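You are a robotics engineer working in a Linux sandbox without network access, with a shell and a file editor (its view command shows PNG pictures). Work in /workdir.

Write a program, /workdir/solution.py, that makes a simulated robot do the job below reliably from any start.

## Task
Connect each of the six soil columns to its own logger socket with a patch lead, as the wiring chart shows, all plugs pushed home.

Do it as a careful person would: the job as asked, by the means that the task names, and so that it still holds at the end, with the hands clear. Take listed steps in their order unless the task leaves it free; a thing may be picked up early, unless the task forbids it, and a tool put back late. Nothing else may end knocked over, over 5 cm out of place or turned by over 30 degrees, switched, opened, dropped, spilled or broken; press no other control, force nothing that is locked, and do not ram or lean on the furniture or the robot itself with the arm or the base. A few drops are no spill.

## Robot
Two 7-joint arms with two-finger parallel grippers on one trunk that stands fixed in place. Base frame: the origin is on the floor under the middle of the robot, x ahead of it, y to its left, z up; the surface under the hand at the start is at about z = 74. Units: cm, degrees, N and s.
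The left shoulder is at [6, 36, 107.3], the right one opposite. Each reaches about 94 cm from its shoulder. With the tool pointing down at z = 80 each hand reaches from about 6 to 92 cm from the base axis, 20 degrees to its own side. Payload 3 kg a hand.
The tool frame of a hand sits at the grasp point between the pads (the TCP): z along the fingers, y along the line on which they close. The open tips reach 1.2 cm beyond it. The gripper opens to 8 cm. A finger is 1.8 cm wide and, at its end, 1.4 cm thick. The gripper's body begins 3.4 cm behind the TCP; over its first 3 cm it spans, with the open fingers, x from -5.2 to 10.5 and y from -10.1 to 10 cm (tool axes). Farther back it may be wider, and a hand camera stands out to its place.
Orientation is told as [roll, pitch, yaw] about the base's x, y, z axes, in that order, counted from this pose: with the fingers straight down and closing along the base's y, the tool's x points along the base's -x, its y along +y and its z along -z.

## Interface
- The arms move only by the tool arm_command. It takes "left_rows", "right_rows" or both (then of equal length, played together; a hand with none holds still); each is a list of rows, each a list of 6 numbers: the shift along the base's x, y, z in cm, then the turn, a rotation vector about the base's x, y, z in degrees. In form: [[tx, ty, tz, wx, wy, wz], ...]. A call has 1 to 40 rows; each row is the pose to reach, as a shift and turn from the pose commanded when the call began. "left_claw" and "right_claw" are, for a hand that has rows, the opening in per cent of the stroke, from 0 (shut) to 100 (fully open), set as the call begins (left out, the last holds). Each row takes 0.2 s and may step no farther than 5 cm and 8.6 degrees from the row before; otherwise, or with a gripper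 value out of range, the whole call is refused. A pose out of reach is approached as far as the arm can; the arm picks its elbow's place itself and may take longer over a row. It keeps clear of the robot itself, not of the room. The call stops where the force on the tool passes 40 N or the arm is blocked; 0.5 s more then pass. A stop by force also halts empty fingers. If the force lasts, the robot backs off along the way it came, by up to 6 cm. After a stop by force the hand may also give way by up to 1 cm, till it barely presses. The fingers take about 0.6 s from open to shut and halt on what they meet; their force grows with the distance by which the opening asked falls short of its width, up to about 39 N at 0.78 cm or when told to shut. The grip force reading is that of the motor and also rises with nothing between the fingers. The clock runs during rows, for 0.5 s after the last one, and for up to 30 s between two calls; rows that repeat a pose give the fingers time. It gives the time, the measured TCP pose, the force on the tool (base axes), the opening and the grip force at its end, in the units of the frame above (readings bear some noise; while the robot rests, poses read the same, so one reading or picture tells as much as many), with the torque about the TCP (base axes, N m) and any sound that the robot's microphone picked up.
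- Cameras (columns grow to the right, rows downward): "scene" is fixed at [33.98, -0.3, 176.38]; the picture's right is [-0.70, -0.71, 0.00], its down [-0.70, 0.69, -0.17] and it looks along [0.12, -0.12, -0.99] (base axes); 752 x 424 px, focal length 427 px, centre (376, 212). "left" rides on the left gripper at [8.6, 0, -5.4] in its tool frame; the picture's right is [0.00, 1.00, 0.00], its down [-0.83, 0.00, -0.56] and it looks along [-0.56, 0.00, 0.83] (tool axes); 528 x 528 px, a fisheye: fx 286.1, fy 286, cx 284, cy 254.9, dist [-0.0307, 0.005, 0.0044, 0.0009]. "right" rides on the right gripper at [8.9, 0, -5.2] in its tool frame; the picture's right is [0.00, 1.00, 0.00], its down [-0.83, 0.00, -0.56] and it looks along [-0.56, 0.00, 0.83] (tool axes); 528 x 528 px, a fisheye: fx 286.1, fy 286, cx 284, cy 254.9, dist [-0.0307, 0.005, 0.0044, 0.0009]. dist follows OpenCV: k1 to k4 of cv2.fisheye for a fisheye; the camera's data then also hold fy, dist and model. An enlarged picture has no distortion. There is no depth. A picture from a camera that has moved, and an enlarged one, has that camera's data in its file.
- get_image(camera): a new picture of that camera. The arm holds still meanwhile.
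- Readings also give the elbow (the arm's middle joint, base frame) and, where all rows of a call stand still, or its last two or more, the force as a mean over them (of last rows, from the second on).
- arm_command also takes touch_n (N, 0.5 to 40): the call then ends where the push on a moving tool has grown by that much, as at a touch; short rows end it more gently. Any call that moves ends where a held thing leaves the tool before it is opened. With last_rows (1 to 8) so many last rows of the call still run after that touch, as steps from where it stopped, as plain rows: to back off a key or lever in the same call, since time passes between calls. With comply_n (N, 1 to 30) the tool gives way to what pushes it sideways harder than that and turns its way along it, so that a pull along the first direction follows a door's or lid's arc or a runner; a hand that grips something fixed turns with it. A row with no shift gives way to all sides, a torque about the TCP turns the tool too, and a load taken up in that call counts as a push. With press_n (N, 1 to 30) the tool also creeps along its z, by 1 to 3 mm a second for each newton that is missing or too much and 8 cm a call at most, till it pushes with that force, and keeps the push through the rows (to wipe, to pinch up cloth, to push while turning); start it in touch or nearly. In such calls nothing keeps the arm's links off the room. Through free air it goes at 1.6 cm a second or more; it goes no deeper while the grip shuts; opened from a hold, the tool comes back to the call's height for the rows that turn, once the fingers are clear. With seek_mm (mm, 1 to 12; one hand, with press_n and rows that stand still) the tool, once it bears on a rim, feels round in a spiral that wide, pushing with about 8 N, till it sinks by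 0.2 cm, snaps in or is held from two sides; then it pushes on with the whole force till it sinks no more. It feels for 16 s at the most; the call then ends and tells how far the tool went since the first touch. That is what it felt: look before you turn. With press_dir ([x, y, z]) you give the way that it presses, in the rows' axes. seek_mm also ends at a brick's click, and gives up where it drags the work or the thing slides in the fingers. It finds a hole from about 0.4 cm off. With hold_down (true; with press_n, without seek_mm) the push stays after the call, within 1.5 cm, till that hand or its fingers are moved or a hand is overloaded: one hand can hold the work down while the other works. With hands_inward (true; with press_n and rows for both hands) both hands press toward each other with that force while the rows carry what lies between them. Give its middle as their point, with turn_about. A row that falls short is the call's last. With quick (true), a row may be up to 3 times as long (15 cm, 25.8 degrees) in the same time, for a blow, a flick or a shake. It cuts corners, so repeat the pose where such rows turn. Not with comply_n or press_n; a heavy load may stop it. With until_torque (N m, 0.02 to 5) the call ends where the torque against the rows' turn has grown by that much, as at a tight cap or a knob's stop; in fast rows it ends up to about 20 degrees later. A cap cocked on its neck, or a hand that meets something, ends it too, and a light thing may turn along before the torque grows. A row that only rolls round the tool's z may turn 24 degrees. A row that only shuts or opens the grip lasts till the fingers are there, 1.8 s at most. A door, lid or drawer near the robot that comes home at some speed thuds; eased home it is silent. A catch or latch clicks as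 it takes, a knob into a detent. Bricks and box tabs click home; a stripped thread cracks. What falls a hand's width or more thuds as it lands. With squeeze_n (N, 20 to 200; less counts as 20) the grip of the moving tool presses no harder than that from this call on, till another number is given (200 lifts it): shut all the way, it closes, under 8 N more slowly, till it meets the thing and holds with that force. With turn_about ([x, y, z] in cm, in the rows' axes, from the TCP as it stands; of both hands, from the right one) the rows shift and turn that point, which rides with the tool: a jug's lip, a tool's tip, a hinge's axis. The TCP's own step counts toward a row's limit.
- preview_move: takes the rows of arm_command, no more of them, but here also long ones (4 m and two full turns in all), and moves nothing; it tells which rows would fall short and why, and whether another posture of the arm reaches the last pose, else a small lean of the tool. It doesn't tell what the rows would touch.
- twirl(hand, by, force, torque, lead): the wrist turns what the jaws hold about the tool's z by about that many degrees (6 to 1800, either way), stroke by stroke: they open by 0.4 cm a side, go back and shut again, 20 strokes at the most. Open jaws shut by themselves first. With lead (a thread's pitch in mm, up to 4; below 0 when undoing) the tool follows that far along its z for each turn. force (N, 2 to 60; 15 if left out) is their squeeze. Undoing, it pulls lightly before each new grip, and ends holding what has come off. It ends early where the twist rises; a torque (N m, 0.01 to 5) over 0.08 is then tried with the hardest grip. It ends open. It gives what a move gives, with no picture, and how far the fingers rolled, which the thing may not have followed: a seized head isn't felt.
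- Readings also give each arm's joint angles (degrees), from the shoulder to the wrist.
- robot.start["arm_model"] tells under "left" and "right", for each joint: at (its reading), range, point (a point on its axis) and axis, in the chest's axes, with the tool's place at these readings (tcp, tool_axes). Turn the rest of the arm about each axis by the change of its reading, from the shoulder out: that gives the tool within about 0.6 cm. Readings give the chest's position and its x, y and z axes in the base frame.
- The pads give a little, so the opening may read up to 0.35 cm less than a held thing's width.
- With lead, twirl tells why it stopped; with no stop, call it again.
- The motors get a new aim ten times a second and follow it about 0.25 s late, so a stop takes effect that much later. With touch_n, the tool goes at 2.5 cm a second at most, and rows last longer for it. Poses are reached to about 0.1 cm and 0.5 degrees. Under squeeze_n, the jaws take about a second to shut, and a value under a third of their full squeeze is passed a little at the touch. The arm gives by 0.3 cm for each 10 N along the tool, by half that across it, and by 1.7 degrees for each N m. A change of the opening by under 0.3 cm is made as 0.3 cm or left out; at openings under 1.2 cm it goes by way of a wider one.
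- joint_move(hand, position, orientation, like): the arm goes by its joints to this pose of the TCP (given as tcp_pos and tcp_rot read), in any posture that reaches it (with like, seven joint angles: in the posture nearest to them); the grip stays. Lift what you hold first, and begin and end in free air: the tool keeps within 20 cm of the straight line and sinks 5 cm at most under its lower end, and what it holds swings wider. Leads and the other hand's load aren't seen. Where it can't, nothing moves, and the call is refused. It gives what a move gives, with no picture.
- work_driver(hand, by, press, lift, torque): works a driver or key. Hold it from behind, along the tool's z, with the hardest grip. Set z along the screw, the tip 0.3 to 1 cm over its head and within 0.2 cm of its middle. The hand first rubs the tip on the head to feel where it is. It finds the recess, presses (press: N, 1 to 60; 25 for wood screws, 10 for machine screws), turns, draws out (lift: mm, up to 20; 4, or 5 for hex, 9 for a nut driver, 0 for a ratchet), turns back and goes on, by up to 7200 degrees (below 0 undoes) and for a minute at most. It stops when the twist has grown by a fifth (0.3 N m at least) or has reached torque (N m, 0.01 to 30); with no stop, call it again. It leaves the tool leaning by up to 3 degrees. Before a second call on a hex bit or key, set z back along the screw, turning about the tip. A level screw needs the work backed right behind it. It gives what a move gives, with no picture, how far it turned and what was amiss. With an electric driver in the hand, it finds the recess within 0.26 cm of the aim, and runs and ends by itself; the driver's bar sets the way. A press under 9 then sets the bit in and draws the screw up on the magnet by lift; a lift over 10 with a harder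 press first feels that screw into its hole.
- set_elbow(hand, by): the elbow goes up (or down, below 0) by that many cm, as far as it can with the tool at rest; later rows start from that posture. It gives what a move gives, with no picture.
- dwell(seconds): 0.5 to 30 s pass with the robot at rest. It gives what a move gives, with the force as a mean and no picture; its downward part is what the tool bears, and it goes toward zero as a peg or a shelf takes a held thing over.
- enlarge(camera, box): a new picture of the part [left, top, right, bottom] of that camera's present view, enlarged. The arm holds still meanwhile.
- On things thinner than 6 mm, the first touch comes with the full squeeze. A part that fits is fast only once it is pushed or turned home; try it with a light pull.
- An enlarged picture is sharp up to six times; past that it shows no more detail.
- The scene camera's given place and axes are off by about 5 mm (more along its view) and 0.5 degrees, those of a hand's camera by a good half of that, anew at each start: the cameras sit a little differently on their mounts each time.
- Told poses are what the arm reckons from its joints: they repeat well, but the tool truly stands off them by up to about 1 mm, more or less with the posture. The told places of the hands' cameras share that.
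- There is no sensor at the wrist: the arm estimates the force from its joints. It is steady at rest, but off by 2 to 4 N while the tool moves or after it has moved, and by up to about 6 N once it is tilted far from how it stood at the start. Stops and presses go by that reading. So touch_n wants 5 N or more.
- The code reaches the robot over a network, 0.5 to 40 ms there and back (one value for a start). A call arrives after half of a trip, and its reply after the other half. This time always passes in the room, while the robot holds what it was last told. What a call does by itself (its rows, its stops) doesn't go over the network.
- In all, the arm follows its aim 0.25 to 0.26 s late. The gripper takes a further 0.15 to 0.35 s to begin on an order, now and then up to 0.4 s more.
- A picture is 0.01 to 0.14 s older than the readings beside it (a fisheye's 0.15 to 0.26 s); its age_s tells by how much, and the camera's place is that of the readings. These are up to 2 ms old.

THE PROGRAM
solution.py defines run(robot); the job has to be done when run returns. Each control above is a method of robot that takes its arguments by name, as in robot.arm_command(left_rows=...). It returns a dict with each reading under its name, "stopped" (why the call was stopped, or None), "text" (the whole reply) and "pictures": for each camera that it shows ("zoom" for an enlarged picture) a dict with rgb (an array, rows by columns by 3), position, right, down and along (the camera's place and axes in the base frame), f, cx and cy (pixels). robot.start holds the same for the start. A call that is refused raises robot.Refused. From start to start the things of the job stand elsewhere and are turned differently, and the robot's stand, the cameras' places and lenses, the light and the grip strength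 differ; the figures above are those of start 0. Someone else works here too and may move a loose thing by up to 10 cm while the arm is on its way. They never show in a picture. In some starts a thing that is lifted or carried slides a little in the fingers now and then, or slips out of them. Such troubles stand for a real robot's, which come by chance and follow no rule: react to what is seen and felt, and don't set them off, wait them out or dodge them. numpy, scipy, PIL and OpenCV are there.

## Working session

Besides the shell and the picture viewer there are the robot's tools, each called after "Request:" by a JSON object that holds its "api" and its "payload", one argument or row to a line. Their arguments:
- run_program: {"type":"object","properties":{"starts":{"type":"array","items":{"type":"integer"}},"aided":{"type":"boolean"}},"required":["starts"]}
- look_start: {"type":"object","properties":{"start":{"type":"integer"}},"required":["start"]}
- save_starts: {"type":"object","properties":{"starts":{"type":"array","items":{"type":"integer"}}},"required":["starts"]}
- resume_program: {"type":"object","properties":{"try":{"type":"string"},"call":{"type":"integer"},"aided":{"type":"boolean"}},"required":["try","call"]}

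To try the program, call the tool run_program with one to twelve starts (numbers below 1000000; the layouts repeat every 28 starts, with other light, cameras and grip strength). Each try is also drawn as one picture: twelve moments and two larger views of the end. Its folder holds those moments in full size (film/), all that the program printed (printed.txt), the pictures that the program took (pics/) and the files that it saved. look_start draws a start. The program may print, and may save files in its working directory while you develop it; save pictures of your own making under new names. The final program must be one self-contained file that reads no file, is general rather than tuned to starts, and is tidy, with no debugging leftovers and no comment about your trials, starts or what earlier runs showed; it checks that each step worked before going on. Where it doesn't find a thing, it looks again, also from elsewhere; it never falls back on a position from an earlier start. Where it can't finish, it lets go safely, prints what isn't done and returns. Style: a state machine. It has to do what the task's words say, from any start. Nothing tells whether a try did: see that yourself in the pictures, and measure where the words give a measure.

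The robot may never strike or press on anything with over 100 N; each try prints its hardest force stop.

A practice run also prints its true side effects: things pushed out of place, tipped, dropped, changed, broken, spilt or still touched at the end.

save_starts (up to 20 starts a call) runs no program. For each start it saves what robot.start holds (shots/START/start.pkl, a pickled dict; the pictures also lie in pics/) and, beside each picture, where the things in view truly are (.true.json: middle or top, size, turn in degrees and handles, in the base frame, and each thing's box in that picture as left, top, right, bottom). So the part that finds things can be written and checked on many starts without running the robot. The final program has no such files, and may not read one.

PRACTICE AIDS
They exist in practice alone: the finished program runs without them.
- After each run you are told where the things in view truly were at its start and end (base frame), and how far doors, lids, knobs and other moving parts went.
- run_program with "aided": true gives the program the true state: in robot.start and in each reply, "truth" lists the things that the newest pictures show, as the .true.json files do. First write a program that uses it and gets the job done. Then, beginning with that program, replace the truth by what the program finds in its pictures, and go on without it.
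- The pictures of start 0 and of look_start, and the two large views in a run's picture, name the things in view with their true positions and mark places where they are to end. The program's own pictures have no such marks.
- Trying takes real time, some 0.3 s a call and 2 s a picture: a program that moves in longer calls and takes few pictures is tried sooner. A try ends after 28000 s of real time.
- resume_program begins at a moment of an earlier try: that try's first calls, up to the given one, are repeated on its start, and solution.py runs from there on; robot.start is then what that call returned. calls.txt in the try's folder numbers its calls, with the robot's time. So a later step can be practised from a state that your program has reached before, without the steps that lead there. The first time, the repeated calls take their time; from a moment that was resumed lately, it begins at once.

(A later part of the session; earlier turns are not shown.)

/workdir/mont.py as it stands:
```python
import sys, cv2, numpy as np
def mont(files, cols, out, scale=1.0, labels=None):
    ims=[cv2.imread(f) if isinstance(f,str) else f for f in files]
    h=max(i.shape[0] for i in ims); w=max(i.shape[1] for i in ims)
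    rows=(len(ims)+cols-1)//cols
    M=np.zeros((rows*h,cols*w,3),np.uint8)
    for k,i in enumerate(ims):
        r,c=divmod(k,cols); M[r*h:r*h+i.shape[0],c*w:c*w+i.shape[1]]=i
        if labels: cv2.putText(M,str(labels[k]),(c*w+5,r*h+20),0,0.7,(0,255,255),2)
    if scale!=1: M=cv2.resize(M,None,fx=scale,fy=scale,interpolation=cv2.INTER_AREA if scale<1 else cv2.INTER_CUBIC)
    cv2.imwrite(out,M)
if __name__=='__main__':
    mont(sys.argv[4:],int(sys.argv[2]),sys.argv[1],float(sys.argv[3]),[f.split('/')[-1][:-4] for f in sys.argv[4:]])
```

```bash
cd /workdir && sed -n 1,300p src/d_job.py
```

```text
def grip_pose(plug, lift=0.15):
    """The hand's pose that takes a plug with the fingertips that far over its underside."""
    rise = tip_drop(GRIP_TILT) + lift - BODY_HALF_WIDTH
    return Pose(plug.xyz - GRIP_BACK * heading(plug.yaw) + rise * UP, plug.yaw, GRIP_TILT)


def cable_gap(skew):
    """The opening that fits over a cable which runs at this angle to the fingers' faces."""
    return 1.4 + 2.0 * FINGER_HALF_WIDTH * np.tan(np.radians(abs(skew)))


def finger_room(bench, plug, aside):
    """The cells that the open fingers sweep beside a plug, with the hand that far to its left."""
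    middle = plug.xyz + aside * heading(plug.yaw + 90.0) - 0.3 * UP
    return (bench.patch(middle, plug.yaw, (-1.7, 0.5), OPEN_GAP / 2 + FINGER_THICKNESS + 0.1)
            & ~bench.patch(plug.xyz, plug.yaw, (-2.4, 1.6), 0.8, 0.6))


def best_aside(bench, plug):
    """How far to a plug's left the hand goes down so that the fingers keep off other things."""
    def trouble(aside):
        room = finger_room(bench, plug, aside)
        return 4.0 * bench.area(room & bench.bodies) + bench.area(room & bench.coloured) + 0.2 * abs(aside)

    return min((0.0, -0.35, 0.35), key=trouble)


def is_covered(bench, colour, plug):
    """Whether another lead lies over the plug's rear, or some other plug lies where a finger has to go."""
    over = bench.others(colour) & bench.patch(plug.xyz, plug.yaw, (-1.4, 0.5), 0.4, 0.3)
    return bench.area(over) > 0.2 or bench.area(bench.bodies & finger_room(bench, plug, best_aside(bench, plug))) > 0.3


class Job:
    """The state machine: each state does one step and returns the next state, or None at the end."""

    MAX_STEPS, MAX_SETBACKS_PER_TURN, MAX_RESEATS = 320, 6, 3

    def __init__(self, robot):
        self.robot = robot
        self.hands = [Hand(robot, name) for name in SIDE]
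        self.hand = self.hands[0]
        self.rig = None
        self.chart = {}  # column's socket -> logger socket
        self.wiring = {}  # lead's colour -> its two sockets, in working order
        self.plugged = {}  # socket -> colour of the plug that sits in it
        self.proud = {}  # socket -> how far its plug stands short of home
        self.home_marks = {}  # socket -> the hand that saw its plug home, and where
        self.reseats = Counter()
        self.last_seen = {}  # lead's colour -> where along the bench it lay
        self.colour = self.socket = self.plug = self.bench = None
        self.loose = []  # the present lead's plugs that lie on the bench
        self.snapped = False
        self.misses = Counter()  # hand -> its failed picks since the plug was last moved
        self.bad_spots = []
        self.setbacks = 0

    def run(self):
        state = self.calibrate
        for _ in range(self.MAX_STEPS):
            try:
                state = state()
            except (Setback, self.robot.Refused) as trouble:
                print(f"Setback: {trouble}")
                state = self.recover if self.wiring else None
            if state is None:
                break
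        self.finish()

    # Getting to know the rig

    def calibrate(self):
        for hand in self.hands:
            for shift in ([0, 0, 0], [-12, 0, 3], [0, 10 * hand.side, 0], [-8, 0, -8]):
                hand.move(hand.shifted(shift), gap=FULL_GAP)
                error, share = measure_mount(hand)
                if share > 0.55:
                    hand.mount_error = error
                    break
        return self.find_rig

    def find_rig(self):
        for ahead, aside in ((None, None), (58.0, 20.0), (66.0, 32.0), (48.0, 20.0)):
            for hand in self.hands if ahead else ():
                hand.travel(Pose(np.array([ahead, aside * hand.side, 110.0]), 0.0, 0.0))
            self.rig = find_logger([hand.look() for hand in self.hands])
            if self.rig:
                return self.measure_rig
        raise Setback("the logger is not to be seen")

    def measure_rig(self):
        for u, w, places in ((-11.0, 10.0, (6.0, 24.0)), (-9.0, 8.0, (3.0, 15.0, 28.0)), (-13.0, 12.0, (9.0, 20.0, 31.0))):
            views = [self.view_from(hand, self.rig.pose(u, v * hand.side, w, tilt=15.0))
                     for hand in self.hands for v in places]
            rig = fit_rig(views, self.rig)
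            if rig:
                self.rig = rig
                return self.read_chart
        raise Setback("the sockets are not to be seen")

    def read_chart(self):
        """Match each column's soil to a swatch on the chart, until two clear readings agree."""
        readings = Counter()
        for u, v, w in ((-4.0, 12.0, 31.0), (-3.0, 18.0, 34.0), (-5.0, 8.0, 28.0), (-2.0, 14.0, 36.0)):
            views = {hand.side: self.view_from(hand, self.rig.pose(u, v * hand.side, w, tilt=15.0))
                     for hand in self.hands[::-1]}
            soils = [soil_colour(views[np.sign(SOCKET_V[index])], self.rig, index) for index in COLUMN_SOCKETS]
            for view in views.values():
                order, misfit, margin = match_soils(soils, read_swatches(view, self.rig))
                if misfit < 0.16 and margin > 0.08:
                    readings[order] += 1
            for order, count in readings.most_common(1):
                if count >= 2:
                    self.chart = dict(zip(COLUMN_SOCKETS, order))
                    return self.plan_wiring
        raise Setback("the wiring chart cannot be read")

    def plan_wiring(self):
        """Give each lead a column on its own side. Leads near the rig go first, and so do the
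        connections that stay out of the middle, where the other plugs lie. The column's end comes
        before the logger's: the lead then swings about its bend and its other plug stays put."""
        points = {colour: np.zeros((0, 3)) for colour in LEAD_HUES}
        for v in (16.0, 30.0, 5.0):
            for hand in self.hands:
                bench = self.overview(v * hand.side, hand)
                for colour in points:
                    points[colour] = max(points[colour], self.rig.local(bench.points[bench.leads[colour]]), key=len)
            if all(len(found) * bench.cell ** 2 > 5.0 for found in points.values()):
                break
        middles = {colour: np.median(found, axis=0) for colour, found in points.items() if len(found)}
        self.last_seen = {colour: 0.7 * middle[1] for colour, middle in middles.items()}
        leads = sorted(middles, key=lambda colour: -middles[colour][1])
        plan = []
        for side, group in ((1, leads[:3]), (-1, leads[3:])):
            columns = sorted((index for index in COLUMN_SOCKETS if SOCKET_V[index] * side > 0),
                             key=lambda index: -side * SOCKET_V[self.chart[index]])
            plan += enumerate(zip(sorted(group, key=lambda colour: -middles[colour][0]), columns))
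        self.wiring = {colour: (column, self.chart[column]) for _, (colour, column) in sorted(plan)}
        return self.choose_lead

    # Connecting a lead

    def choose_lead(self):
        if any(hand.heard_pop for hand in self.hands):
            self.inspect(self.plugged)
        for index in self.proud:
            if self.reseats[index] < self.MAX_RESEATS:
                self.colour, self.socket = self.plugged[index], index
                return self.reseat
        if self.setbacks >= self.MAX_SETBACKS_PER_TURN:
            self.wiring[self.colour] = self.wiring.pop(self.colour)
            self.start_afresh()
        for colour in self.wiring:
            if self.open_sockets(colour):
                self.colour, self.socket = colour, self.open_sockets(colour)[0]
                return self.survey
        return self.check_all

    def survey(self):
        """Find the lead's loose plugs and decide whether one can be taken where it lies."""
        wanted, last, sightings = len(self.open_sockets(self.colour)), self.last_seen[self.colour], []
        for v in last - np.copysign(1.0, last) * np.array([0.0, 15.0, -15.0, 35.0]):
            bench = self.overview(np.clip(v, -32.0, 32.0))
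            plugs = self.loose_plugs(bench)[:wanted]
            sightings.append((bench, plugs))
            if len(plugs) == wanted and plugs[-1].score > 0.5 - 0.07 * len(sightings):
                break
        self.bench, self.loose = max(sightings, key=lambda sighting: sum(plug.score for plug in sighting[1]))
        if self.loose:
            self.last_seen[self.colour] = np.mean([self.rig.flat(plug.xyz).imag for plug in self.loose])
        else:
            self.inspect({self.socket: self.colour})
            if self.socket in self.plugged:
                return self.choose_lead
        self.loose.sort(key=lambda plug: -self.rig.flat(plug.xyz).real)
        free = [plug for plug in self.loose if self.has_room(grip_pose(plug), 0.5)
                and not is_covered(self.bench, self.colour, plug) and self.hand_for(grip_pose(plug), self.home_pose(self.socket))]
        misses = sum(self.misses.values())
        if free and misses < 2 and (self.bad_spots or not self.hugs_rig()):
            self.plug = free[misses % len(free)]
            return self.pick
        return self.haul

    def pick(self):
        plug = self.plug
        hand = self.use(self.hand_for(grip_pose(plug), self.home_pose(self.socket)))
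        self.misses[hand] += 1
        for _ in range(3):
            if not hand.travel(hand.unwound(Pose(plug.xyz + 8.0 * UP, plug.yaw, GRIP_TILT)), OPEN_GAP):
                raise Setback(f"the {self.colour} plug is out of the {hand.name} hand's reach")
            bench = self.close_map(plug.xyz, 5.0)
            found = [other for other in self.loose_plugs(bench) if np.linalg.norm(other.xyz - plug.xyz) < 2.5]
            if not found or found[0].score < 0.4:
                raise Setback(f"the {self.colour} plug is no longer where it was seen")
            turned, plug = abs(wrap(found[0].yaw - plug.yaw)), found[0]
            if turned < 20.0:
                break
        aside = best_aside(bench, plug)
        grip = grip_pose(plug, 0.48 if bench.area(bench.coloured & finger_room(bench, plug, aside)) > 0.1 else 0.15)
        self.grasp(Pose(grip.xyz + aside * heading(plug.yaw + 90.0), hand.yaw + wrap(plug.yaw - hand.yaw), GRIP_TILT),
                   "plug", (0.95, 1.3))
        self.draw_out(plug.yaw, GRIP_BACK)
        hand.hover(4.5)
        if snagged_finger(hand, held=self.colour):
            raise Setback(f"another lead has come up with the {self.colour} plug")
        return self.carry

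    def carry(self):
        hand, rig, goal = self.hand, self.rig, SOCKET_V[self.socket]
        u, v, _ = rig.local(hand.xyz)
        hand.go(Pose(rig.point(min(u, -12.0), v, 11.0), hand.yaw, GRIP_TILT), rig.pose(-11.0, goal, 11.0, tilt=GRIP_TILT),
                rig.pose(-7.5, goal, 9.5, tilt=GRIP_TILT), touch_n=GUARD_N)
        return self.insert

    def insert(self):
        """See how the plug sits in the fingers, level it, and feel its pin into the hole."""
        hand, rig, hole = self.hand, self.rig, self.rig.socket(self.socket)
        offset = GRIP_BACK * rig.inward - (tip_drop(GRIP_TILT) + 0.25 - BODY_HALF_WIDTH) * UP
        tilt = GRIP_TILT
        for _ in range(4):
            hand.go(Pose(hole - 5.0 * rig.inward - offset, rig.yaw, tilt), step=2.0, touch_n=GUARD_N)
            view = hand.look_closely(hand.xyz + offset, 55)
            (along, rise, pitch), match = fit_plug(view, hand.white, self.colour, hand.xyz + offset, hand.yaw)
            if match < 0.25 or hand.gap < 0.9:
                raise Setback(f"the {self.colour} plug does not sit in the fingers")
            offset = offset + along * rig.inward + rise * UP
            correction = np.clip(tilt - pitch, 16.0, 34.0) - tilt if abs(pitch) > 4.0 else 0.0
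            if abs(pitch + correction) > 7.0:
                raise Setback(f"the {self.colour} plug has turned in the fingers")
            if abs(correction) > 1.0:
                tilt += correction
                offset = Rotation.from_rotvec(-correction * rig.leftward, degrees=True).apply(offset)
                continue
            to_tip = offset + (BODY_HALF_LENGTH + PIN_LENGTH) * direction(rig.yaw, pitch)
            hand.go(Pose(hole - 0.7 * rig.inward - to_tip, rig.yaw, tilt), step=1.0, touch_n=GUARD_N)
            reply = hand.command([[0.0] * 6] * 5, press_n=PUSH_N, press_dir=rig.inward.tolist(), seek_mm=6)
            self.snapped = heard(reply, "snap")
            if self.snapped or rig.local(hand.xyz + to_tip)[0] > 0.5:
                return self.push_home
        raise Setback(f"the {self.colour} plug does not go in")

    def push_home(self):
        """Push on in short steps until the plug has snapped in and bears on its seat, or until the
        arm's force limit stops it; then ease off."""
        hand, step = self.hand, 0.08 * self.rig.inward
        aim = hand.xyz
        for count in (8, 7, 4, 4, 4):
            reply = hand.command([[*(step * (k + 1)).tolist(), 0.0, 0.0, 0.0] for k in range(count)])
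            aim = aim + step * count
            self.snapped |= heard(reply, "snap")
            if hand.stopped:
                return self.release
            if self.snapped and hand.force @ self.rig.inward < -10.0:
                break
        hand.command([[*(hand.xyz + step - aim).tolist(), 0.0, 0.0, 0.0]] * 3)
        return self.release

    def release(self):
        self.plugged[self.socket] = self.colour
        self.let_go()
        self.inspect({self.socket: self.colour}, known_home=self.snapped)
        if self.socket not in self.plugged:
            raise Setback(f"the {self.colour} plug did not stay in its socket")
        self.start_afresh()
        return self.choose_lead

    def reseat(self):
        """Take hold again of a plug that stands short of home."""
        self.reseats[self.socket] += 1
        self.snapped = False
        grip = self.home_pose(self.socket, self.proud[self.socket])
        hand = self.use(self.hand_for(grip) or self.hand)
        if not hand.travel(grip._replace(xyz=grip.xyz + 6.0 * UP), OPEN_GAP):
            raise Setback(f"the {self.colour} plug is out of the {hand.name} hand's reach")
        self.grasp(grip, "seated plug", (0.95, 1.75))
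        return self.push_home

    def haul(self):
        """Take the lead by its cable and lay an awkward plug down where the hand can get at it."""
        self.setbacks += 0.5
        hand, grip, gap, spot, trailing = self.choose_cable_grip()
        self.bad_spots.append(spot.xyz)
        self.use(hand)
        start, end = self.choose_laying(grip, spot, trailing)
        place = self.locate_cable(grip, gap, spot)
        self.grasp(grip._replace(xyz=np.r_[place[:2], max(BENCH_Z + 0.03, place[2] - 0.75) + tip_drop(grip.tilt)]),
                   "cable", (0.1, 0.6))
        if spot.length < 10.0:
            self.draw_out(spot.yaw, spot.length)
        u, v, _ = self.rig.local(hand.xyz)
        hand.go(hand.shifted(4.0 * UP), Pose(self.rig.point(min(u, -12.0), v, 8.0), grip.yaw, grip.tilt), start,
                touch_n=GUARD_N)
        self.last_seen[self.colour] = self.rig.flat(start.xyz).imag
        self.bad_spots.append(start.xyz)
        self.misses.clear()
        hand.move(end, touch_n=GUARD_N)
        self.slacken()
        self.let_go()
```

```bash
cd /workdir && sed -n 300,590p src/d_job.py; cat dev.py build.py st.py
```

```text
        self.let_go()
        return self.choose_lead

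    # Checking and ending

    def check_all(self):
        self.inspect(self.plugged)
        work_left = any(map(self.open_sockets, self.wiring)) or any(self.reseats[index] < self.MAX_RESEATS for index in self.proud)
        return self.choose_lead if work_left else None

    def recover(self):
        self.setbacks += 1
        self.slacken()
        self.let_go()
        return self.choose_lead

    def finish(self):
        for step in ([self.let_go] if self.wiring else []) + [hand.park for hand in self.hands]:
            try:
                step()
            except (Setback, self.robot.Refused) as trouble:
                print(f"Setback: {trouble}")
        home = self.plugged.keys() - self.proud.keys()
        undone = [index - 5 for index in COLUMN_SOCKETS if not {index, self.chart.get(index)} <= home]
        print(f"Not connected: columns {undone}, counted from the left." if undone else "All six columns are connected.")

    # Helpers

    def start_afresh(self):
        self.setbacks, self.bad_spots = 0, []
        self.misses.clear()

    def open_sockets(self, colour):
        return [index for index in self.wiring[colour] if index not in self.plugged]

    def tethers(self):
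        """The sockets that hold the present lead."""
        return [index for index, colour in self.plugged.items() if colour == self.colour]

    def hugs_rig(self):
        """Whether the present lead is all loose and lies too close to the rig for the hand."""
        return not self.tethers() and any(self.rig.flat(plug.xyz).real > -12.0 and not self.has_room(grip_pose(plug), 0.5)
                                          for plug in self.loose)

    def home_pose(self, index, short=0.0):
        """The hand's pose that holds a plug in this socket, that far short of home."""
        return grip_pose(self.rig.seated_plug(index, short))

    def has_room(self, pose, margin, gap=3.0):
        return hand_clearance(self.rig, pose, self.plugged, gap) > margin

    def hand_for(self, *poses, bias=6.0):
        """The hand that gets to all these poses most easily, with a bias to the working one; or None."""
        able = [hand for hand in self.hands if hand.strain(*poses) < OUT_OF_REACH]
        return min(able, default=None,
                   key=lambda hand: hand.strain(*poses) + 15.0 * self.misses[hand] - bias * (hand is self.hand))

    def use(self, hand):
        """Make this the working hand, with the other one out of the way."""
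        for other in self.hands:
            if other is not hand:
                other.park()
        self.hand = hand
        return hand

    def view_from(self, hand, pose):
        self.use(hand).travel(pose)
        return hand.look()

    def overview(self, v, hand=None):
        pose = self.rig.pose(-14.0, v, 26.0, tilt=-15.0)
        hand = self.use(hand or self.hand_for(pose, bias=20.0) or self.hand)
        hand.retire(pose)
        view = hand.look()
        hand.white = bench_colour(view, self.rig)
        return BenchMap(view, self.rig, hand.white, (-33.0, 0.3), (max(v - 36.0, -52.0), min(v + 36.0, 52.0)), 0.1)

    def close_map(self, point, reach):
        u, v, _ = self.rig.local(point)
        view = self.hand.look_closely(point, 22.0 * reach)
        return BenchMap(view, self.rig, self.hand.white, (u - reach, min(u + reach, 1.0)), (v - reach, v + reach), 0.05)

    def loose_plugs(self, bench, **options):
        seated = [bench.cell_of(self.rig.seated_plug(index).xyz) for index in self.tethers()]
        return [plug for plug in bench.plugs(self.colour, **options)
                if all(np.linalg.norm(bench.cell_of(plug.xyz) - cell) * bench.cell > 2.0 for cell in seated)]

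    def grasp(self, grip, part, widths):
        hand = self.hand
        if self.socket not in self.plugged and not self.has_room(grip, 0.15):
            raise Setback(f"there is no room for the hand at the {self.colour} {part}")
        hand.go(grip._replace(xyz=grip.xyz + 3.0 * UP))
        hand.move(grip, step=0.5, touch_n=7.0)
        if hand.xyz[2] > grip.xyz[2] + 0.35:
            raise Setback("the fingers met something on the way down")
        hand.set_gap(0.0)
        if not widths[0] < hand.gap < widths[1]:
            raise Setback(f"the fingers closed to {hand.gap} cm, not on the {self.colour} {part} alone")

    def draw_out(self, yaw, length):
        """Pull a plug that is held that far behind its middle back from under any lead that crosses it."""
        hand, bench, length = self.hand, self.bench, length + BODY_HALF_LENGTH + PIN_LENGTH
        ahead = bench.patch(np.r_[hand.xyz[:2], BENCH_Z + BODY_HALF_WIDTH], yaw, (0.5, length), 0.5)
        back = hand.shifted(0.7 * UP - min(length, 9.0) * heading(yaw))
        if bench.area(ahead & bench.others(self.colour)) > 0.1 and self.has_room(back, 0.3):
            hand.go(back, touch_n=GUARD_N)

    def slacken(self):
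        """Give way to whatever has stopped the working hand, keeping in front of the rig."""
        hand = self.hand
        pull = hand.force * [1.0, 1.0, 0.0]
        u, v, w = self.rig.local(hand.xyz + 7.0 * pull / max(np.linalg.norm(pull), 4.0))
        if hand.stopped and w > 4.0:
            hand.move(Pose(self.rig.point(np.clip(u, -26.0, -13.0), v, w), hand.yaw, hand.tilt), touch_n=GUARD_N)

    def let_go(self):
        """Lay down whatever the working hand carries and lift the fingers free. They open as wide as
        there is room for, or a springy cable would stay on the ledge over a pad."""
        hand = self.hand
        if hand.shut and self.rig.local(hand.xyz)[2] > 3.5 and self.socket not in self.plugged:
            self.come_down(13.0)
        elif self.rig.local(hand.xyz)[2] < 3.0:
            hand.hover(RELEASE_HEIGHT)
        for _ in range(4):
            if hand.shut or hand.xyz[2] < BENCH_Z + 10.0:
                hand.set_gap(next((gap for gap in (FULL_GAP, 5.5, 3.5) if self.has_room(hand.pose, 0.1, gap)), OPEN_GAP))
                hand.hover(11.0)
            outward = snagged_finger(hand) * hand.axes[:, 1]
            if not outward.any():
                return
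            self.come_down(14.0 + 6.0 * max(outward @ self.rig.inward, 0.0))
            hand.set_gap(FULL_GAP)
            hand.move(hand.shifted(6.0 * outward), touch_n=GUARD_N)
        raise Setback(f"a cable hangs on the {hand.name} hand")

    def come_down(self, distance):
        """Lower the working hand to just over the bench, at least that far in front of the rig."""
        hand = self.hand
        u, v, w = self.rig.local(hand.xyz)
        hand.move(Pose(self.rig.point(np.clip(u, -26.0, -distance), np.clip(v, -38.0, 38.0), w), hand.yaw, hand.tilt),
                  touch_n=GUARD_N)
        hand.hover(RELEASE_HEIGHT)

    def inspect(self, expected, known_home=False):
        """Look at these sockets from above and note whether the expected plugs are in them and home.

        A plug that was just heard to snap in is home; where it shows is the mark for later looks.
        """
        for index in sorted(expected, key=lambda index: (self.inspector(index) is not self.hand, SOCKET_V[index])):
            colour, hand = expected[index], self.use(self.inspector(index))
            reading = self.shortfall(index, colour)
            self.plugged.pop(index, None)
            self.proud.pop(index, None)
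            if reading is None:
                continue
            self.plugged[index] = colour
            if known_home and abs(reading) < 0.5:
                self.home_marks[index] = hand, reading
            marks = [self.home_marks[index]] if index in self.home_marks else self.home_marks.values()
            short = reading - np.median([mark for _, mark in marks] or [0.0])
            if short > 0.2:
                self.proud[index] = short
        if expected is self.plugged:
            for hand in self.hands:
                hand.heard_pop = False

    def inspector(self, index):
        if index in self.home_marks:
            return self.home_marks[index][0]
        return self.hand_for(self.rig.pose(-5.0, SOCKET_V[index], 18.0), bias=40.0) or self.hand

    def shortfall(self, index, colour):
        """How far the plug in this socket shows short of home, or None if no such plug shows there."""
        hand, middle = self.hand, self.rig.seated_plug(index).xyz
        for u, aside in ((-5.0, 0.0), (-4.0, 4.0), (-4.0, -4.0)):
            hand.travel(self.rig.pose(u, SOCKET_V[index] + aside, 18.0))
            view = hand.look_closely(middle, 60)
            bench = BenchMap(view, self.rig, hand.white, (-6.0, 1.0), SOCKET_V[index] + np.array([-2.5, 2.5]), 0.05, SOCKET_W)
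            for plug in bench.plugs(colour):
                along, across, _ = (middle - plug.xyz) @ self.rig.axes
                if abs(across) < 0.5 and abs(wrap(plug.yaw - self.rig.yaw)) < 15.0 and -0.5 < along < 1.8:
                    return along
        return None

    def cable_traces(self):
        """The present lead's cable, as spots counted from a loose plug; the trace to prefer comes first."""
        bench = self.bench
        traces = [bench.trace(self.colour, plug) for plug in self.loose]
        for index in self.tethers():
            spots = bench.trace(self.colour, self.rig.seated_plug(index))
            traces.append([Spot(spot.xyz, spot.yaw + 180.0, LEAD_LENGTH - spot.length) for spot in spots[::-1]])
        if not self.loose:
            traces += [bench.trace(self.colour, plug) for plug in self.loose_plugs(bench, least_score=0.0)[:2]]
        return filter(None, traces)

    def choose_cable_grip(self):
        """The hand, pose and opening that take the cable, the spot on it, and the heading in which the plug
        will trail. The spot is by the bend to move the whole lead off the rig, else close behind the plug."""
        bench, whole, best = self.bench, self.hugs_rig(), (np.inf,)
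        for rank, spots in enumerate(self.cable_traces()):
            for spot, clutter in zip(spots, bench.clutter(spots)):
                if not 4.2 < spot.length < 29.0 or self.rig.flat(spot.xyz).real < -30.0:
                    continue
                toll = abs(spot.length - LEAD_LENGTH / 2) if whole else spot.length + 5.0 * rank
                toll += 15.0 * sum(np.linalg.norm((spot.xyz - bad)[:2]) < 2.0 for bad in self.bad_spots)
                toll += 12.0 * any(spot is last for last in spots[-2:] + spots[:2])
                for skew in (0.0, -20.0, 20.0, -35.0, 35.0):
                    in_way = bench.area((np.abs(clutter @ heading(spot.yaw + skew)) < FINGER_HALF_WIDTH + 0.2) & (
                        np.abs(clutter @ heading(spot.yaw + skew + 90.0)) < cable_gap(skew) / 2 + FINGER_THICKNESS + 0.2))
                    cost = toll + 0.15 * abs(skew) + min(200.0 * in_way, 30.0) + 20.0 * in_way
                    for tilt, flip, hand in product((0.0, 10.0, 18.0), (0.0, 180.0), self.hands):
                        if cost + 0.2 * tilt >= best[0]:
                            break
                        pose = hand.unwound(Pose(np.r_[spot.xyz[:2], BENCH_Z + tip_drop(tilt)], spot.yaw + skew + flip, tilt))
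                        total = cost + 0.2 * tilt + 0.3 * (hand.strain(pose) - 50.0) + 0.02 * abs(hand.twist(pose))
                        if total < best[0] and hand.strain(pose) < OUT_OF_REACH and self.has_room(pose, 0.5):
                            by_bend = spot.length > 20.0 and len(self.loose) == 2
                            trailing = bearing(sum(plug.xyz - spot.xyz for plug in self.loose)) if by_bend else spot.yaw + skew
                            best = total, hand, pose, cable_gap(skew), spot, trailing
        if len(best) == 1:
            raise Setback(f"there is no place to take the {self.colour} cable")
        return best[1:]

    def choose_laying(self, grip, spot, trailing):
        """The poses between which the working hand descends to lay the trailing plug on bare bench,
        well off the rig, and so that the lead's bend neither hangs over the edge nor strains at its socket."""
        bench, rig, hand, tethers = self.bench, self.rig, self.hand, self.tethers()
        length, whole = min(spot.length, LEG_LENGTH + 2.0), spot.length > 20.0 and not tethers
        u, v, yaw = (axis.ravel() for axis in np.meshgrid(
            np.arange(-26.0, -10.0, 1.25), np.arange(-38.0, 38.1, 2.0), np.arange(-120.0, 120.1, 15.0)))
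        place, way, turn = u + 1j * v, np.exp(1j * np.radians(yaw)), wrap(rig.yaw + yaw - trailing)
        held, bend, socket = place - length * way, place - LEG_LENGTH * way, 1j * SOCKET_V[(tethers or [self.socket])[0]]
        others, elbow_room = bench.others(self.colour), 7.0 + 10.0 * np.sin(np.radians(np.minimum(np.abs(yaw) + 15.0, 90.0)))

        def crowding(places):
            return (0.9 * np.maximum(places.real + elbow_room, 0.0) + 0.5 * np.maximum(-24.0 - places.real, 0.0)
                    - 0.6 * np.minimum(bench.clearance(others, places), 3.0)
                    - 0.8 * np.minimum(bench.clearance(bench.bodies & (others | (not whole)), places), 7.0))

        cost = np.max([crowding(place + 1j * aside * way) for aside in ((-3.0, 3.0) if whole else (0.0,))], axis=0)
        cost += (0.6 if tethers else 0.3) * np.maximum(np.abs(bend - socket) - 23.0, 0.0)
        cost += 0.15 * np.maximum(15.0 - np.abs(bend - socket), 0.0)
        cost += 0.6 * (np.abs(bend.real - np.clip(bend.real, -29.0, -7.0)) + np.maximum(np.abs(bend.imag) - 42.0, 0.0))
        cost += 0.0 if whole else 0.12 * np.abs(bend - rig.flat(spot.xyz - (LEG_LENGTH - length) * heading(trailing)))
        cost += 0.03 * np.abs(held - rig.flat(spot.xyz)) + 0.008 * np.abs(turn)
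        cost += 2.0 * sum(np.abs(place - rig.flat(bad)) < 3.0 for bad in self.bad_spots)
        slack = LEAD_LENGTH - length - 4.0 if tethers else np.inf
        height = np.minimum(length + 4.0, SOCKET_W + np.sqrt(np.maximum(slack ** 2 - np.abs(place - socket) ** 2, 12.0)))
        cost += np.maximum(np.maximum(np.abs(place - socket), np.abs(held - socket)) - slack, 0.0)
        cost[(held.real < -30.0) | (np.abs(held.imag) > 45.0) | (np.abs(hand.twist(grip) + turn) > 160.0)] = np.inf
        home, best = self.home_pose(self.socket), (np.inf,)
        for k in np.argsort(cost):
            if cost[k] >= best[0]:
                break
            start = Pose(rig.point(u[k], v[k], height[k]), grip.yaw + turn[k], grip.tilt)
            end = start._replace(xyz=rig.point(held[k].real, held[k].imag, RELEASE_HEIGHT + tip_drop(grip.tilt)))
            pick = grip_pose(Plug(rig.point(u[k], v[k], BODY_HALF_WIDTH), rig.yaw + yaw[k], 1.0))
            strain = hand.strain(start, end) + min(other.strain(pick, home) for other in self.hands)
            if cost[k] + 0.1 * (strain - 100.0) < best[0] and strain < OUT_OF_REACH and self.has_room(end, 2.0):
                best = cost[k] + 0.1 * (strain - 100.0), start, end
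        if len(best) == 1:
            raise Setback(f"there is no place to lay the {self.colour} plug")
        return best[1:]

    def locate_cable(self, grip, gap, spot):
        """Where a spot of the cable truly is, from two close views: it may stand well off the bench."""
        hand, camera, across = self.hand, self.bench.view.position, heading(spot.yaw + 90.0)
        heights, offsets = np.meshgrid(np.arange(0.2, 6.1, 0.15), np.arange(-1.2, 1.21, 0.05))
        shares = (BENCH_Z + heights.reshape(-1, 1) - camera[2]) / (spot.xyz[2] - camera[2])
        places = camera + shares * (spot.xyz - camera) + offsets.reshape(-1, 1) * across
        stretches = places[:, None] + np.linspace(-0.7, 0.7, 8)[:, None] * heading(spot.yaw)
        support = np.ones(len(places))
        for aside in (-np.copysign(4.5, across @ self.rig.inward), 0.0):
            if not hand.travel(grip._replace(xyz=grip.xyz + 8.0 * UP + aside * across), gap):
                raise Setback(f"the {self.colour} cable is out of the {hand.name} hand's reach")
            bench = self.close_map(spot.xyz, 7.0)
            cable = cv2.GaussianBlur(bench.leads[self.colour].astype(np.float32), (0, 0), 0.15 / bench.cell)
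            support *= sample(cable, bench.cell_of(stretches)).mean(axis=1)
        best = np.argmax(np.sqrt(support) - 0.04 * heights.ravel() - 0.1 * np.abs(offsets.ravel()))
        if support[best] < 0.12:
            raise Setback(f"the {self.colour} cable is no longer where it was seen")
        return places[best]


def run(robot):
    Job(robot).run()


# ---- development harness ----
import pickle as _pickle, inspect as _inspect, time as _time
_LOG = open('log.txt', 'w')
_PICS = []
def log(*a):
    _print(*a, file=_LOG, flush=True)
_print = print
def _stack(skip=('new', 'travel', 'command', 'move', 'go', 'look', 'look_closely', '_command', '_look', '<module>', '<listcomp>', '_stack')):
    names = []
    f = _inspect.currentframe()
    while f is not None and f.f_code.co_name != 'run':
        if f.f_code.co_name not in skip: names.append(f.f_code.co_name)
        f = f.f_back
    return '<'.join(names[:3])
_old_command, _old_look = Hand.command, Hand.look
_N = [0]
def _command(self, rows, gap=None, **options):
    shown = dict(options)
    o = _old_command(self, rows, gap, **options)
    _N[0] += 1
    extra = [l[:160] for l in o['text'].split('\n') if l and not l.startswith(('left_', 'right_', 'chest', 't:', 'left j', 'right j', 'stops so', 'stopped'))]
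    log(f"#{_N[0]} t{o['t']:.0f} {self.name[0]} {_stack()} n{len(rows)}", shown or '', '' if gap is None else f'gap>{gap:.1f}', '->', np.round(self.xyz, 2), f'y{self.yaw:.1f} t{self.tilt:.1f} F', self.force, 'gap', self.gap, (o['stopped'] or '')[:70], extra or '', 'SNAP' * heard(o, 'snap'), 'POP' * heard(o, 'pop'))
    return o
def _look(self, box=None):
    v = _old_look(self, box)
    _N[0] += 1
    d = {k: x for k, x in vars(v).items() if k != 'rgb'}
    ok, png = cv2.imencode('.png', v.rgb.astype(np.uint8))
    item = dict(view=d, png=png, tag=_stack(), n=_N[0], hand=self.name, xyz=self.xyz, axes=self.axes, yaw=self.yaw, tilt=self.tilt, gap=self.gap, mount=self.mount_error.copy(), note=dict(NOTE))
    with open('P.pkl', 'ab') as f: _pickle.dump(item, f)
    log(f"#{_N[0]} pic {self.name[0]} {_stack()}")
    return v
NOTE = {}
_old_straighten = Hand.straighten
def _straighten(self, pose):
    before = np.round(self.joints).astype(int).tolist()
    _N[0] += 1
    _old_straighten(self, pose)
    log(f"#{_N[0]} straighten {self.name[0]}", before, '->', np.round(self.joints).astype(int).tolist())
Hand.straighten = _straighten
Hand.command, Hand.look = _command, _look

def _fmt(x):
    if isinstance(x, np.ndarray): return str(np.round(x, 2).tolist())
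    if isinstance(x, (float, np.floating)): return f'{x:.2f}'
    if isinstance(x, (tuple, list)): return '(' + ', '.join(map(_fmt, x)) + ')'
    return getattr(x, '__name__', None) or getattr(x, 'name', None) or str(x)
def _trace(owner, name, state=False):
    old = owner[name] if isinstance(owner, dict) else getattr(owner, name)
    def new(*a, **k):
        if state:
            j = a[0]
            log(f'== {name} {j.colour} socket {j.socket} plug', _fmt(j.plug and (j.rig.local(j.plug.xyz), j.plug.yaw, j.plug.score)))
            NOTE.update(colour=j.colour, socket=j.socket, plugged=dict(j.plugged), rig=j.rig and (j.rig.origin, j.rig.yaw), white={h.name: h.white for h in j.hands})
            _COUNT[name] += 1
        try:
            r = old(*a, **k)
        except Setback as e:
            if state: log('!! SETBACK', e)
            raise
        if not state: log(f'   {name}', _fmt(r))
        return r
    new.__name__ = name
    if isinstance(owner, dict): owner[name] = new
    else: setattr(owner, name, new)
_COUNT = Counter()
for _n in 'calibrate find_rig measure_rig read_chart plan_wiring survey pick carry insert push_home release reseat haul check_all recover'.split(): _trace(Job, _n, True)
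for _n in 'shortfall loose_plugs choose_cable_grip choose_laying locate_cable hugs_rig'.split(): _trace(Job, _n)
for _n in 'fit_plug measure_mount match_soils is_covered snagged_finger'.split(): _trace(globals(), _n)
def print(*a):
    log('PRINT', *a)
    if not str(a[0]).startswith('Setback'): _print(*a, {k: _COUNT[k] for k in ('pick', 'haul', 'push_home', 'reseat', 'recover')})
_old_choose = Job.choose_lead
def _choose(self):
    if _COUNT['recover'] >= 12 or _COUNT['haul'] >= 20:
        log('DEV ABORT')
        return None
    return _old_choose(self)
Job.choose_lead = _choose
import sys, glob
parts=sorted(glob.glob('src/*.py'))
s=''.join(open(p).read() for p in parts)
for extra in sys.argv[1:]: s+='\n'+open(extra).read()
compile(s,'solution.py','exec')
open('solution.py','w').write(s); print(len(s.split('\n')),'lines')
import sys,re
# compact story of a run
for d in sys.argv[1:]:
    print('#####',d)
    out=[]; lastpic=''; cov=''; n=''
    for l in open(f'runs/{d}/log.txt'):
        m=re.match(r'#(\d+) pic . (\w+)',l)
        if m and m.group(2)=='overview': lastpic=m.group(1)
        m=re.match(r'#(\d+)',l)
        if m: n=m.group(1)
        if 'loose_plugs' in l:
            q=[float(x) for x in re.findall(r'-?\d+\.?\d*',l)]
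            seen=' '.join(f'[{q[k]:.0f},{q[k+1]:.0f},{q[k+3]:.0f}°]' for k in range(0,min(len(q),10),5))
        if 'is_covered' in l: cov+='C' if 'True' in l else 'f'
        if l.startswith('== survey'): cov=''
        m=re.match(r'== (pick|haul|reseat) (\w+) socket (\d+) plug (.*)',l)
        if m:
            p=re.findall(r'-?[\d.]+',m.group(4))
            ps=f'({float(p[0]):.0f},{float(p[1]):.0f},{float(p[3]):.0f}°,{p[4][1:]})' if p else 'None'
            out.append(f"\n@{lastpic} {m.group(1)} {m.group(2)[:2]}{m.group(3)} {ps if m.group(1)=='pick' else seen} {cov}")
        m=re.match(r'\s+choose_cable_grip \((\w).*, ([\d.]+)\), \S+\)$',l)
        if m: out.append(f' {m.group(1)} L{float(m.group(2)):.0f}')
        if l.startswith('!! SETBACK'): out.append(f' !!{n} '+l[11:].strip()[:60])
        m=re.match(r'\s+locate_cable .*, ([\d.]+)\]',l)
        if m: out.append(f' h{float(m.group(1))-74:.1f}')
        if re.match(r'\s+snagged_finger -?1',l): out.append(f' SNAG{n}')
        if 'POP' in l: out.append(f' POP{n}')
        if 'passed its limit' in l: out.append(f' FORCE{n}')
        if l.startswith('== release'): out.append(' ok')
    print(''.join(out))
```

```bash
cd /workdir && cat t8.py t15.py t19.py off.py sh2.py; ls runs | tail -30; ls shots | head -40
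```

```text
import pickle, json, time, sys
exec(''.join(open(f'src/{n}.py').read() for n in ('a_base','b_rig','c_map')))
from mont import mont
ims=[]
idx=[int(a) for a in sys.argv[1:]]
for i in idx:
    s=pickle.load(open(f'shots/{i}/start.pkl','rb'))
    views=[View(s['pictures'][n]) for n in ('left','right')]
    rig=find_logger(views); rig=Rig(rig.origin+[0.25,0,0],0)
    P=grid(rig.point(0,0,0.4),-rig.inward,(-4,34),-rig.leftward,(-46,46),0.12)
    a=views[0].colours(P); b=views[1].colours(P)
    w=a.shape[1]//2
    im=np.hstack([a[:,:w]/bench_colour(views[0],rig),b[:,w:]/bench_colour(views[1],rig)])*150
    ims.append(np.clip(im,0,255).astype(np.uint8)[...,::-1].copy())
mont(ims,2,'v/maps.png',1.0,idx)
from off import *
def bench_of(p,cell=0.1):
    rig=Rig(*p['note']['rig']); v=view_of(p); white=bench_colour(v,rig); vv=rig.local(p['xyz'])[1]
    return BenchMap(v,rig,white,(-33.0,0.3),(max(vv-36,-52),min(vv+36,52)),cell)
def raw_plugs(b,colour):
    out=[]; old=BenchMap.match_plug
    def mp(self,*a):
        r=old(self,*a); out.append(r); return r
    BenchMap.match_plug=mp; b.plugs(colour); BenchMap.match_plug=old
    return out
if __name__=='__main__':
    P={p['n']:p for p in load('runs/014_start0')}
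    ims=[]
    for n in (126,147,149,151,168,170,172):
        b=bench_of(P[n]); print(n,[(np.round(b.rig.local(x.xyz)[:2],1).tolist(),round(x.yaw),round(x.score,2)) for x in raw_plugs(b,'blue')])
        im=bgr(b.view.colours(b.points)); m=im.copy(); m[b.leads['blue']]=(255,0,0); m[b.leads['orange']]=(0,128,255); m[b.dark]=0
        c=b.cell_of(b.rig.point(-16,-9,0.6)).astype(int); ims.append(np.vstack([x[c[1]-50:c[1]+50,c[0]-50:c[0]+50] for x in (im,m)]))
    mont(ims,7,'v/a.png',2.2)
    for run,n in (('runs/014_start0',26),('runs/014_start1',23),('runs/014_start1',26)):
        p={p['n']:p for p in load(run)}[n]; b=bench_of(p)
        for c in LEAD_HUES:
            pl=b.plugs(c)
            if len(pl)==2:
                sp=b.cable(c,pl)
                if sp:
                    L=lengths_along(sp,pl[0].xyz-2.3*heading(pl[0].yaw)); d=np.linalg.norm([s.xyz for s in sp]-(pl[1].xyz-2.3*heading(pl[1].yaw)),axis=1); print(c,round(L[d.argmin()]+d.min(),1))
from t15 import *
import re
class FakeRobot:
    start=pickle.load(open('shots/0/start.pkl','rb')); Refused=KeyError
def job_of(p):
    j=Job(FakeRobot); n=p['note']; j.rig=Rig(*n['rig']); j.colour=n['colour']; j.socket=n['socket']; j.plugged=dict(n['plugged'])
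    j.hand=j.hands[p['hand']=='right']; j.bench=bench_of(p)
    j.loose=j.loose_plugs(j.bench)[:2-len(j.tethers())]; j.loose.sort(key=lambda plug:-j.rig.flat(plug.xyz).real)
    return j
def draw(j):
    b=j.bench; im=bgr(b.view.colours(b.points)*1.2); t=time.time()
    px=lambda x:tuple(np.round((j.rig.local(x)[:2]-b.corner)/b.cell)[::-1].astype(int).tolist())
    try:
        hand,grip,gap,spot,tr=j.choose_cable_grip(); j.hand=hand; j.bad_spots.append(spot.xyz)
        for s in (-1,1):
            c=[grip.xyz+x*heading(grip.yaw)+s*(gap/2+y)*heading(grip.yaw+90) for x,y in ((-.9,0),(.9,0),(.9,1.4),(-.9,1.4))]
            cv2.polylines(im,[np.array([px(x) for x in c])],True,(255,255,255),1)
        s,e=j.choose_laying(grip,spot,tr)
        cv2.arrowedLine(im,px(e.xyz),px(s.xyz),(0,0,0),2); txt=f'{hand.name[0]} L{spot.length:.0f} t{grip.tilt:.0f} turn{s.yaw-grip.yaw:.0f} h{s.xyz[2]-74:.0f}'
    except Setback as x: txt=str(x)
    o=np.zeros((334,721,3),np.uint8); o[:im.shape[0],:im.shape[1]]=im
    return o[::-1,::-1].copy(),txt+f' {time.time()-t:.1f}s'
if __name__=='__main__':
    ims=[];names=[]
    for d in sys.argv[2:]:
        P={p['n']:p for p in load('runs/'+d)}; ns=[]
        for l in open(f'runs/{d}/log.txt'):
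            m=re.match(r'#(\d+) pic . overview',l)
            if m: n=int(m.group(1))
            if l.startswith('== haul'): ns.append(n)
        for n in ns[:int(sys.argv[1])]:
            j=job_of(P[n]); im,txt=draw(j); ims.append(im); names.append(f'{d[-2:]}:{n} {j.colour[:2]}{j.socket} {txt}')
    mont(ims,3,'v/a.png',0.75,names)
import pickle, json, time, sys, glob
exec(''.join(open(p).read() for p in sorted(glob.glob('/workdir/src/*.py'))))
from mont import mont
def load(run):
    d=glob.glob(f'/workdir/runs/{run:03d}_*')[0] if isinstance(run,int) else run
    out=[]
    with open(d+'/P.pkl','rb') as f:
        while True:
            try: it=pickle.load(f)
            except EOFError: break
            out.append(it)
    return out
def view_of(it):
    v=View.__new__(View); vars(v).update(it['view']); v.rgb=cv2.imdecode(it['png'],1).astype(np.float32); return v
def bgr(a): return np.clip(a,0,255).astype(np.uint8)[...,::-1].copy()
from off import *
# sh2.py cols scale RUN:n,n,n RUN:n ... (upper part of the overviews)
ims=[];names=[]
for a in sys.argv[3:]:
    r,ns=a.split(':'); P={p['n']:p for p in load('runs/'+r)}
    for n in map(int,ns.split(',')):
        n=max(k for k in P if k<=n); im=bgr(view_of(P[n]).rgb)
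        ims.append(cv2.resize(im[20:440] if im.shape[0]==528 else im,(528,420))); names.append(f'{r[-2:]}:{n}')
mont(ims,int(sys.argv[1]),'v/a.png',float(sys.argv[2]),names)
010_start0
011_start0
012_start0
013_start2
014_start0
014_start1
015_start30
015_start31
015_start32
015_start33
015_start34
015_start35
015_start36
015_start37
015_start38
015_start39
015_start40
015_start41
016_start42
016_start43
016_start44
016_start45
016_start46
016_start47
016_start48
016_start49
016_start50
016_start51
016_start52
016_start53
0
1
10
11
12
13
14
15
16
17
18
19
2
20
21
22
23
24
25
26
27
28
29
3
4
5
6
7
8
9
```

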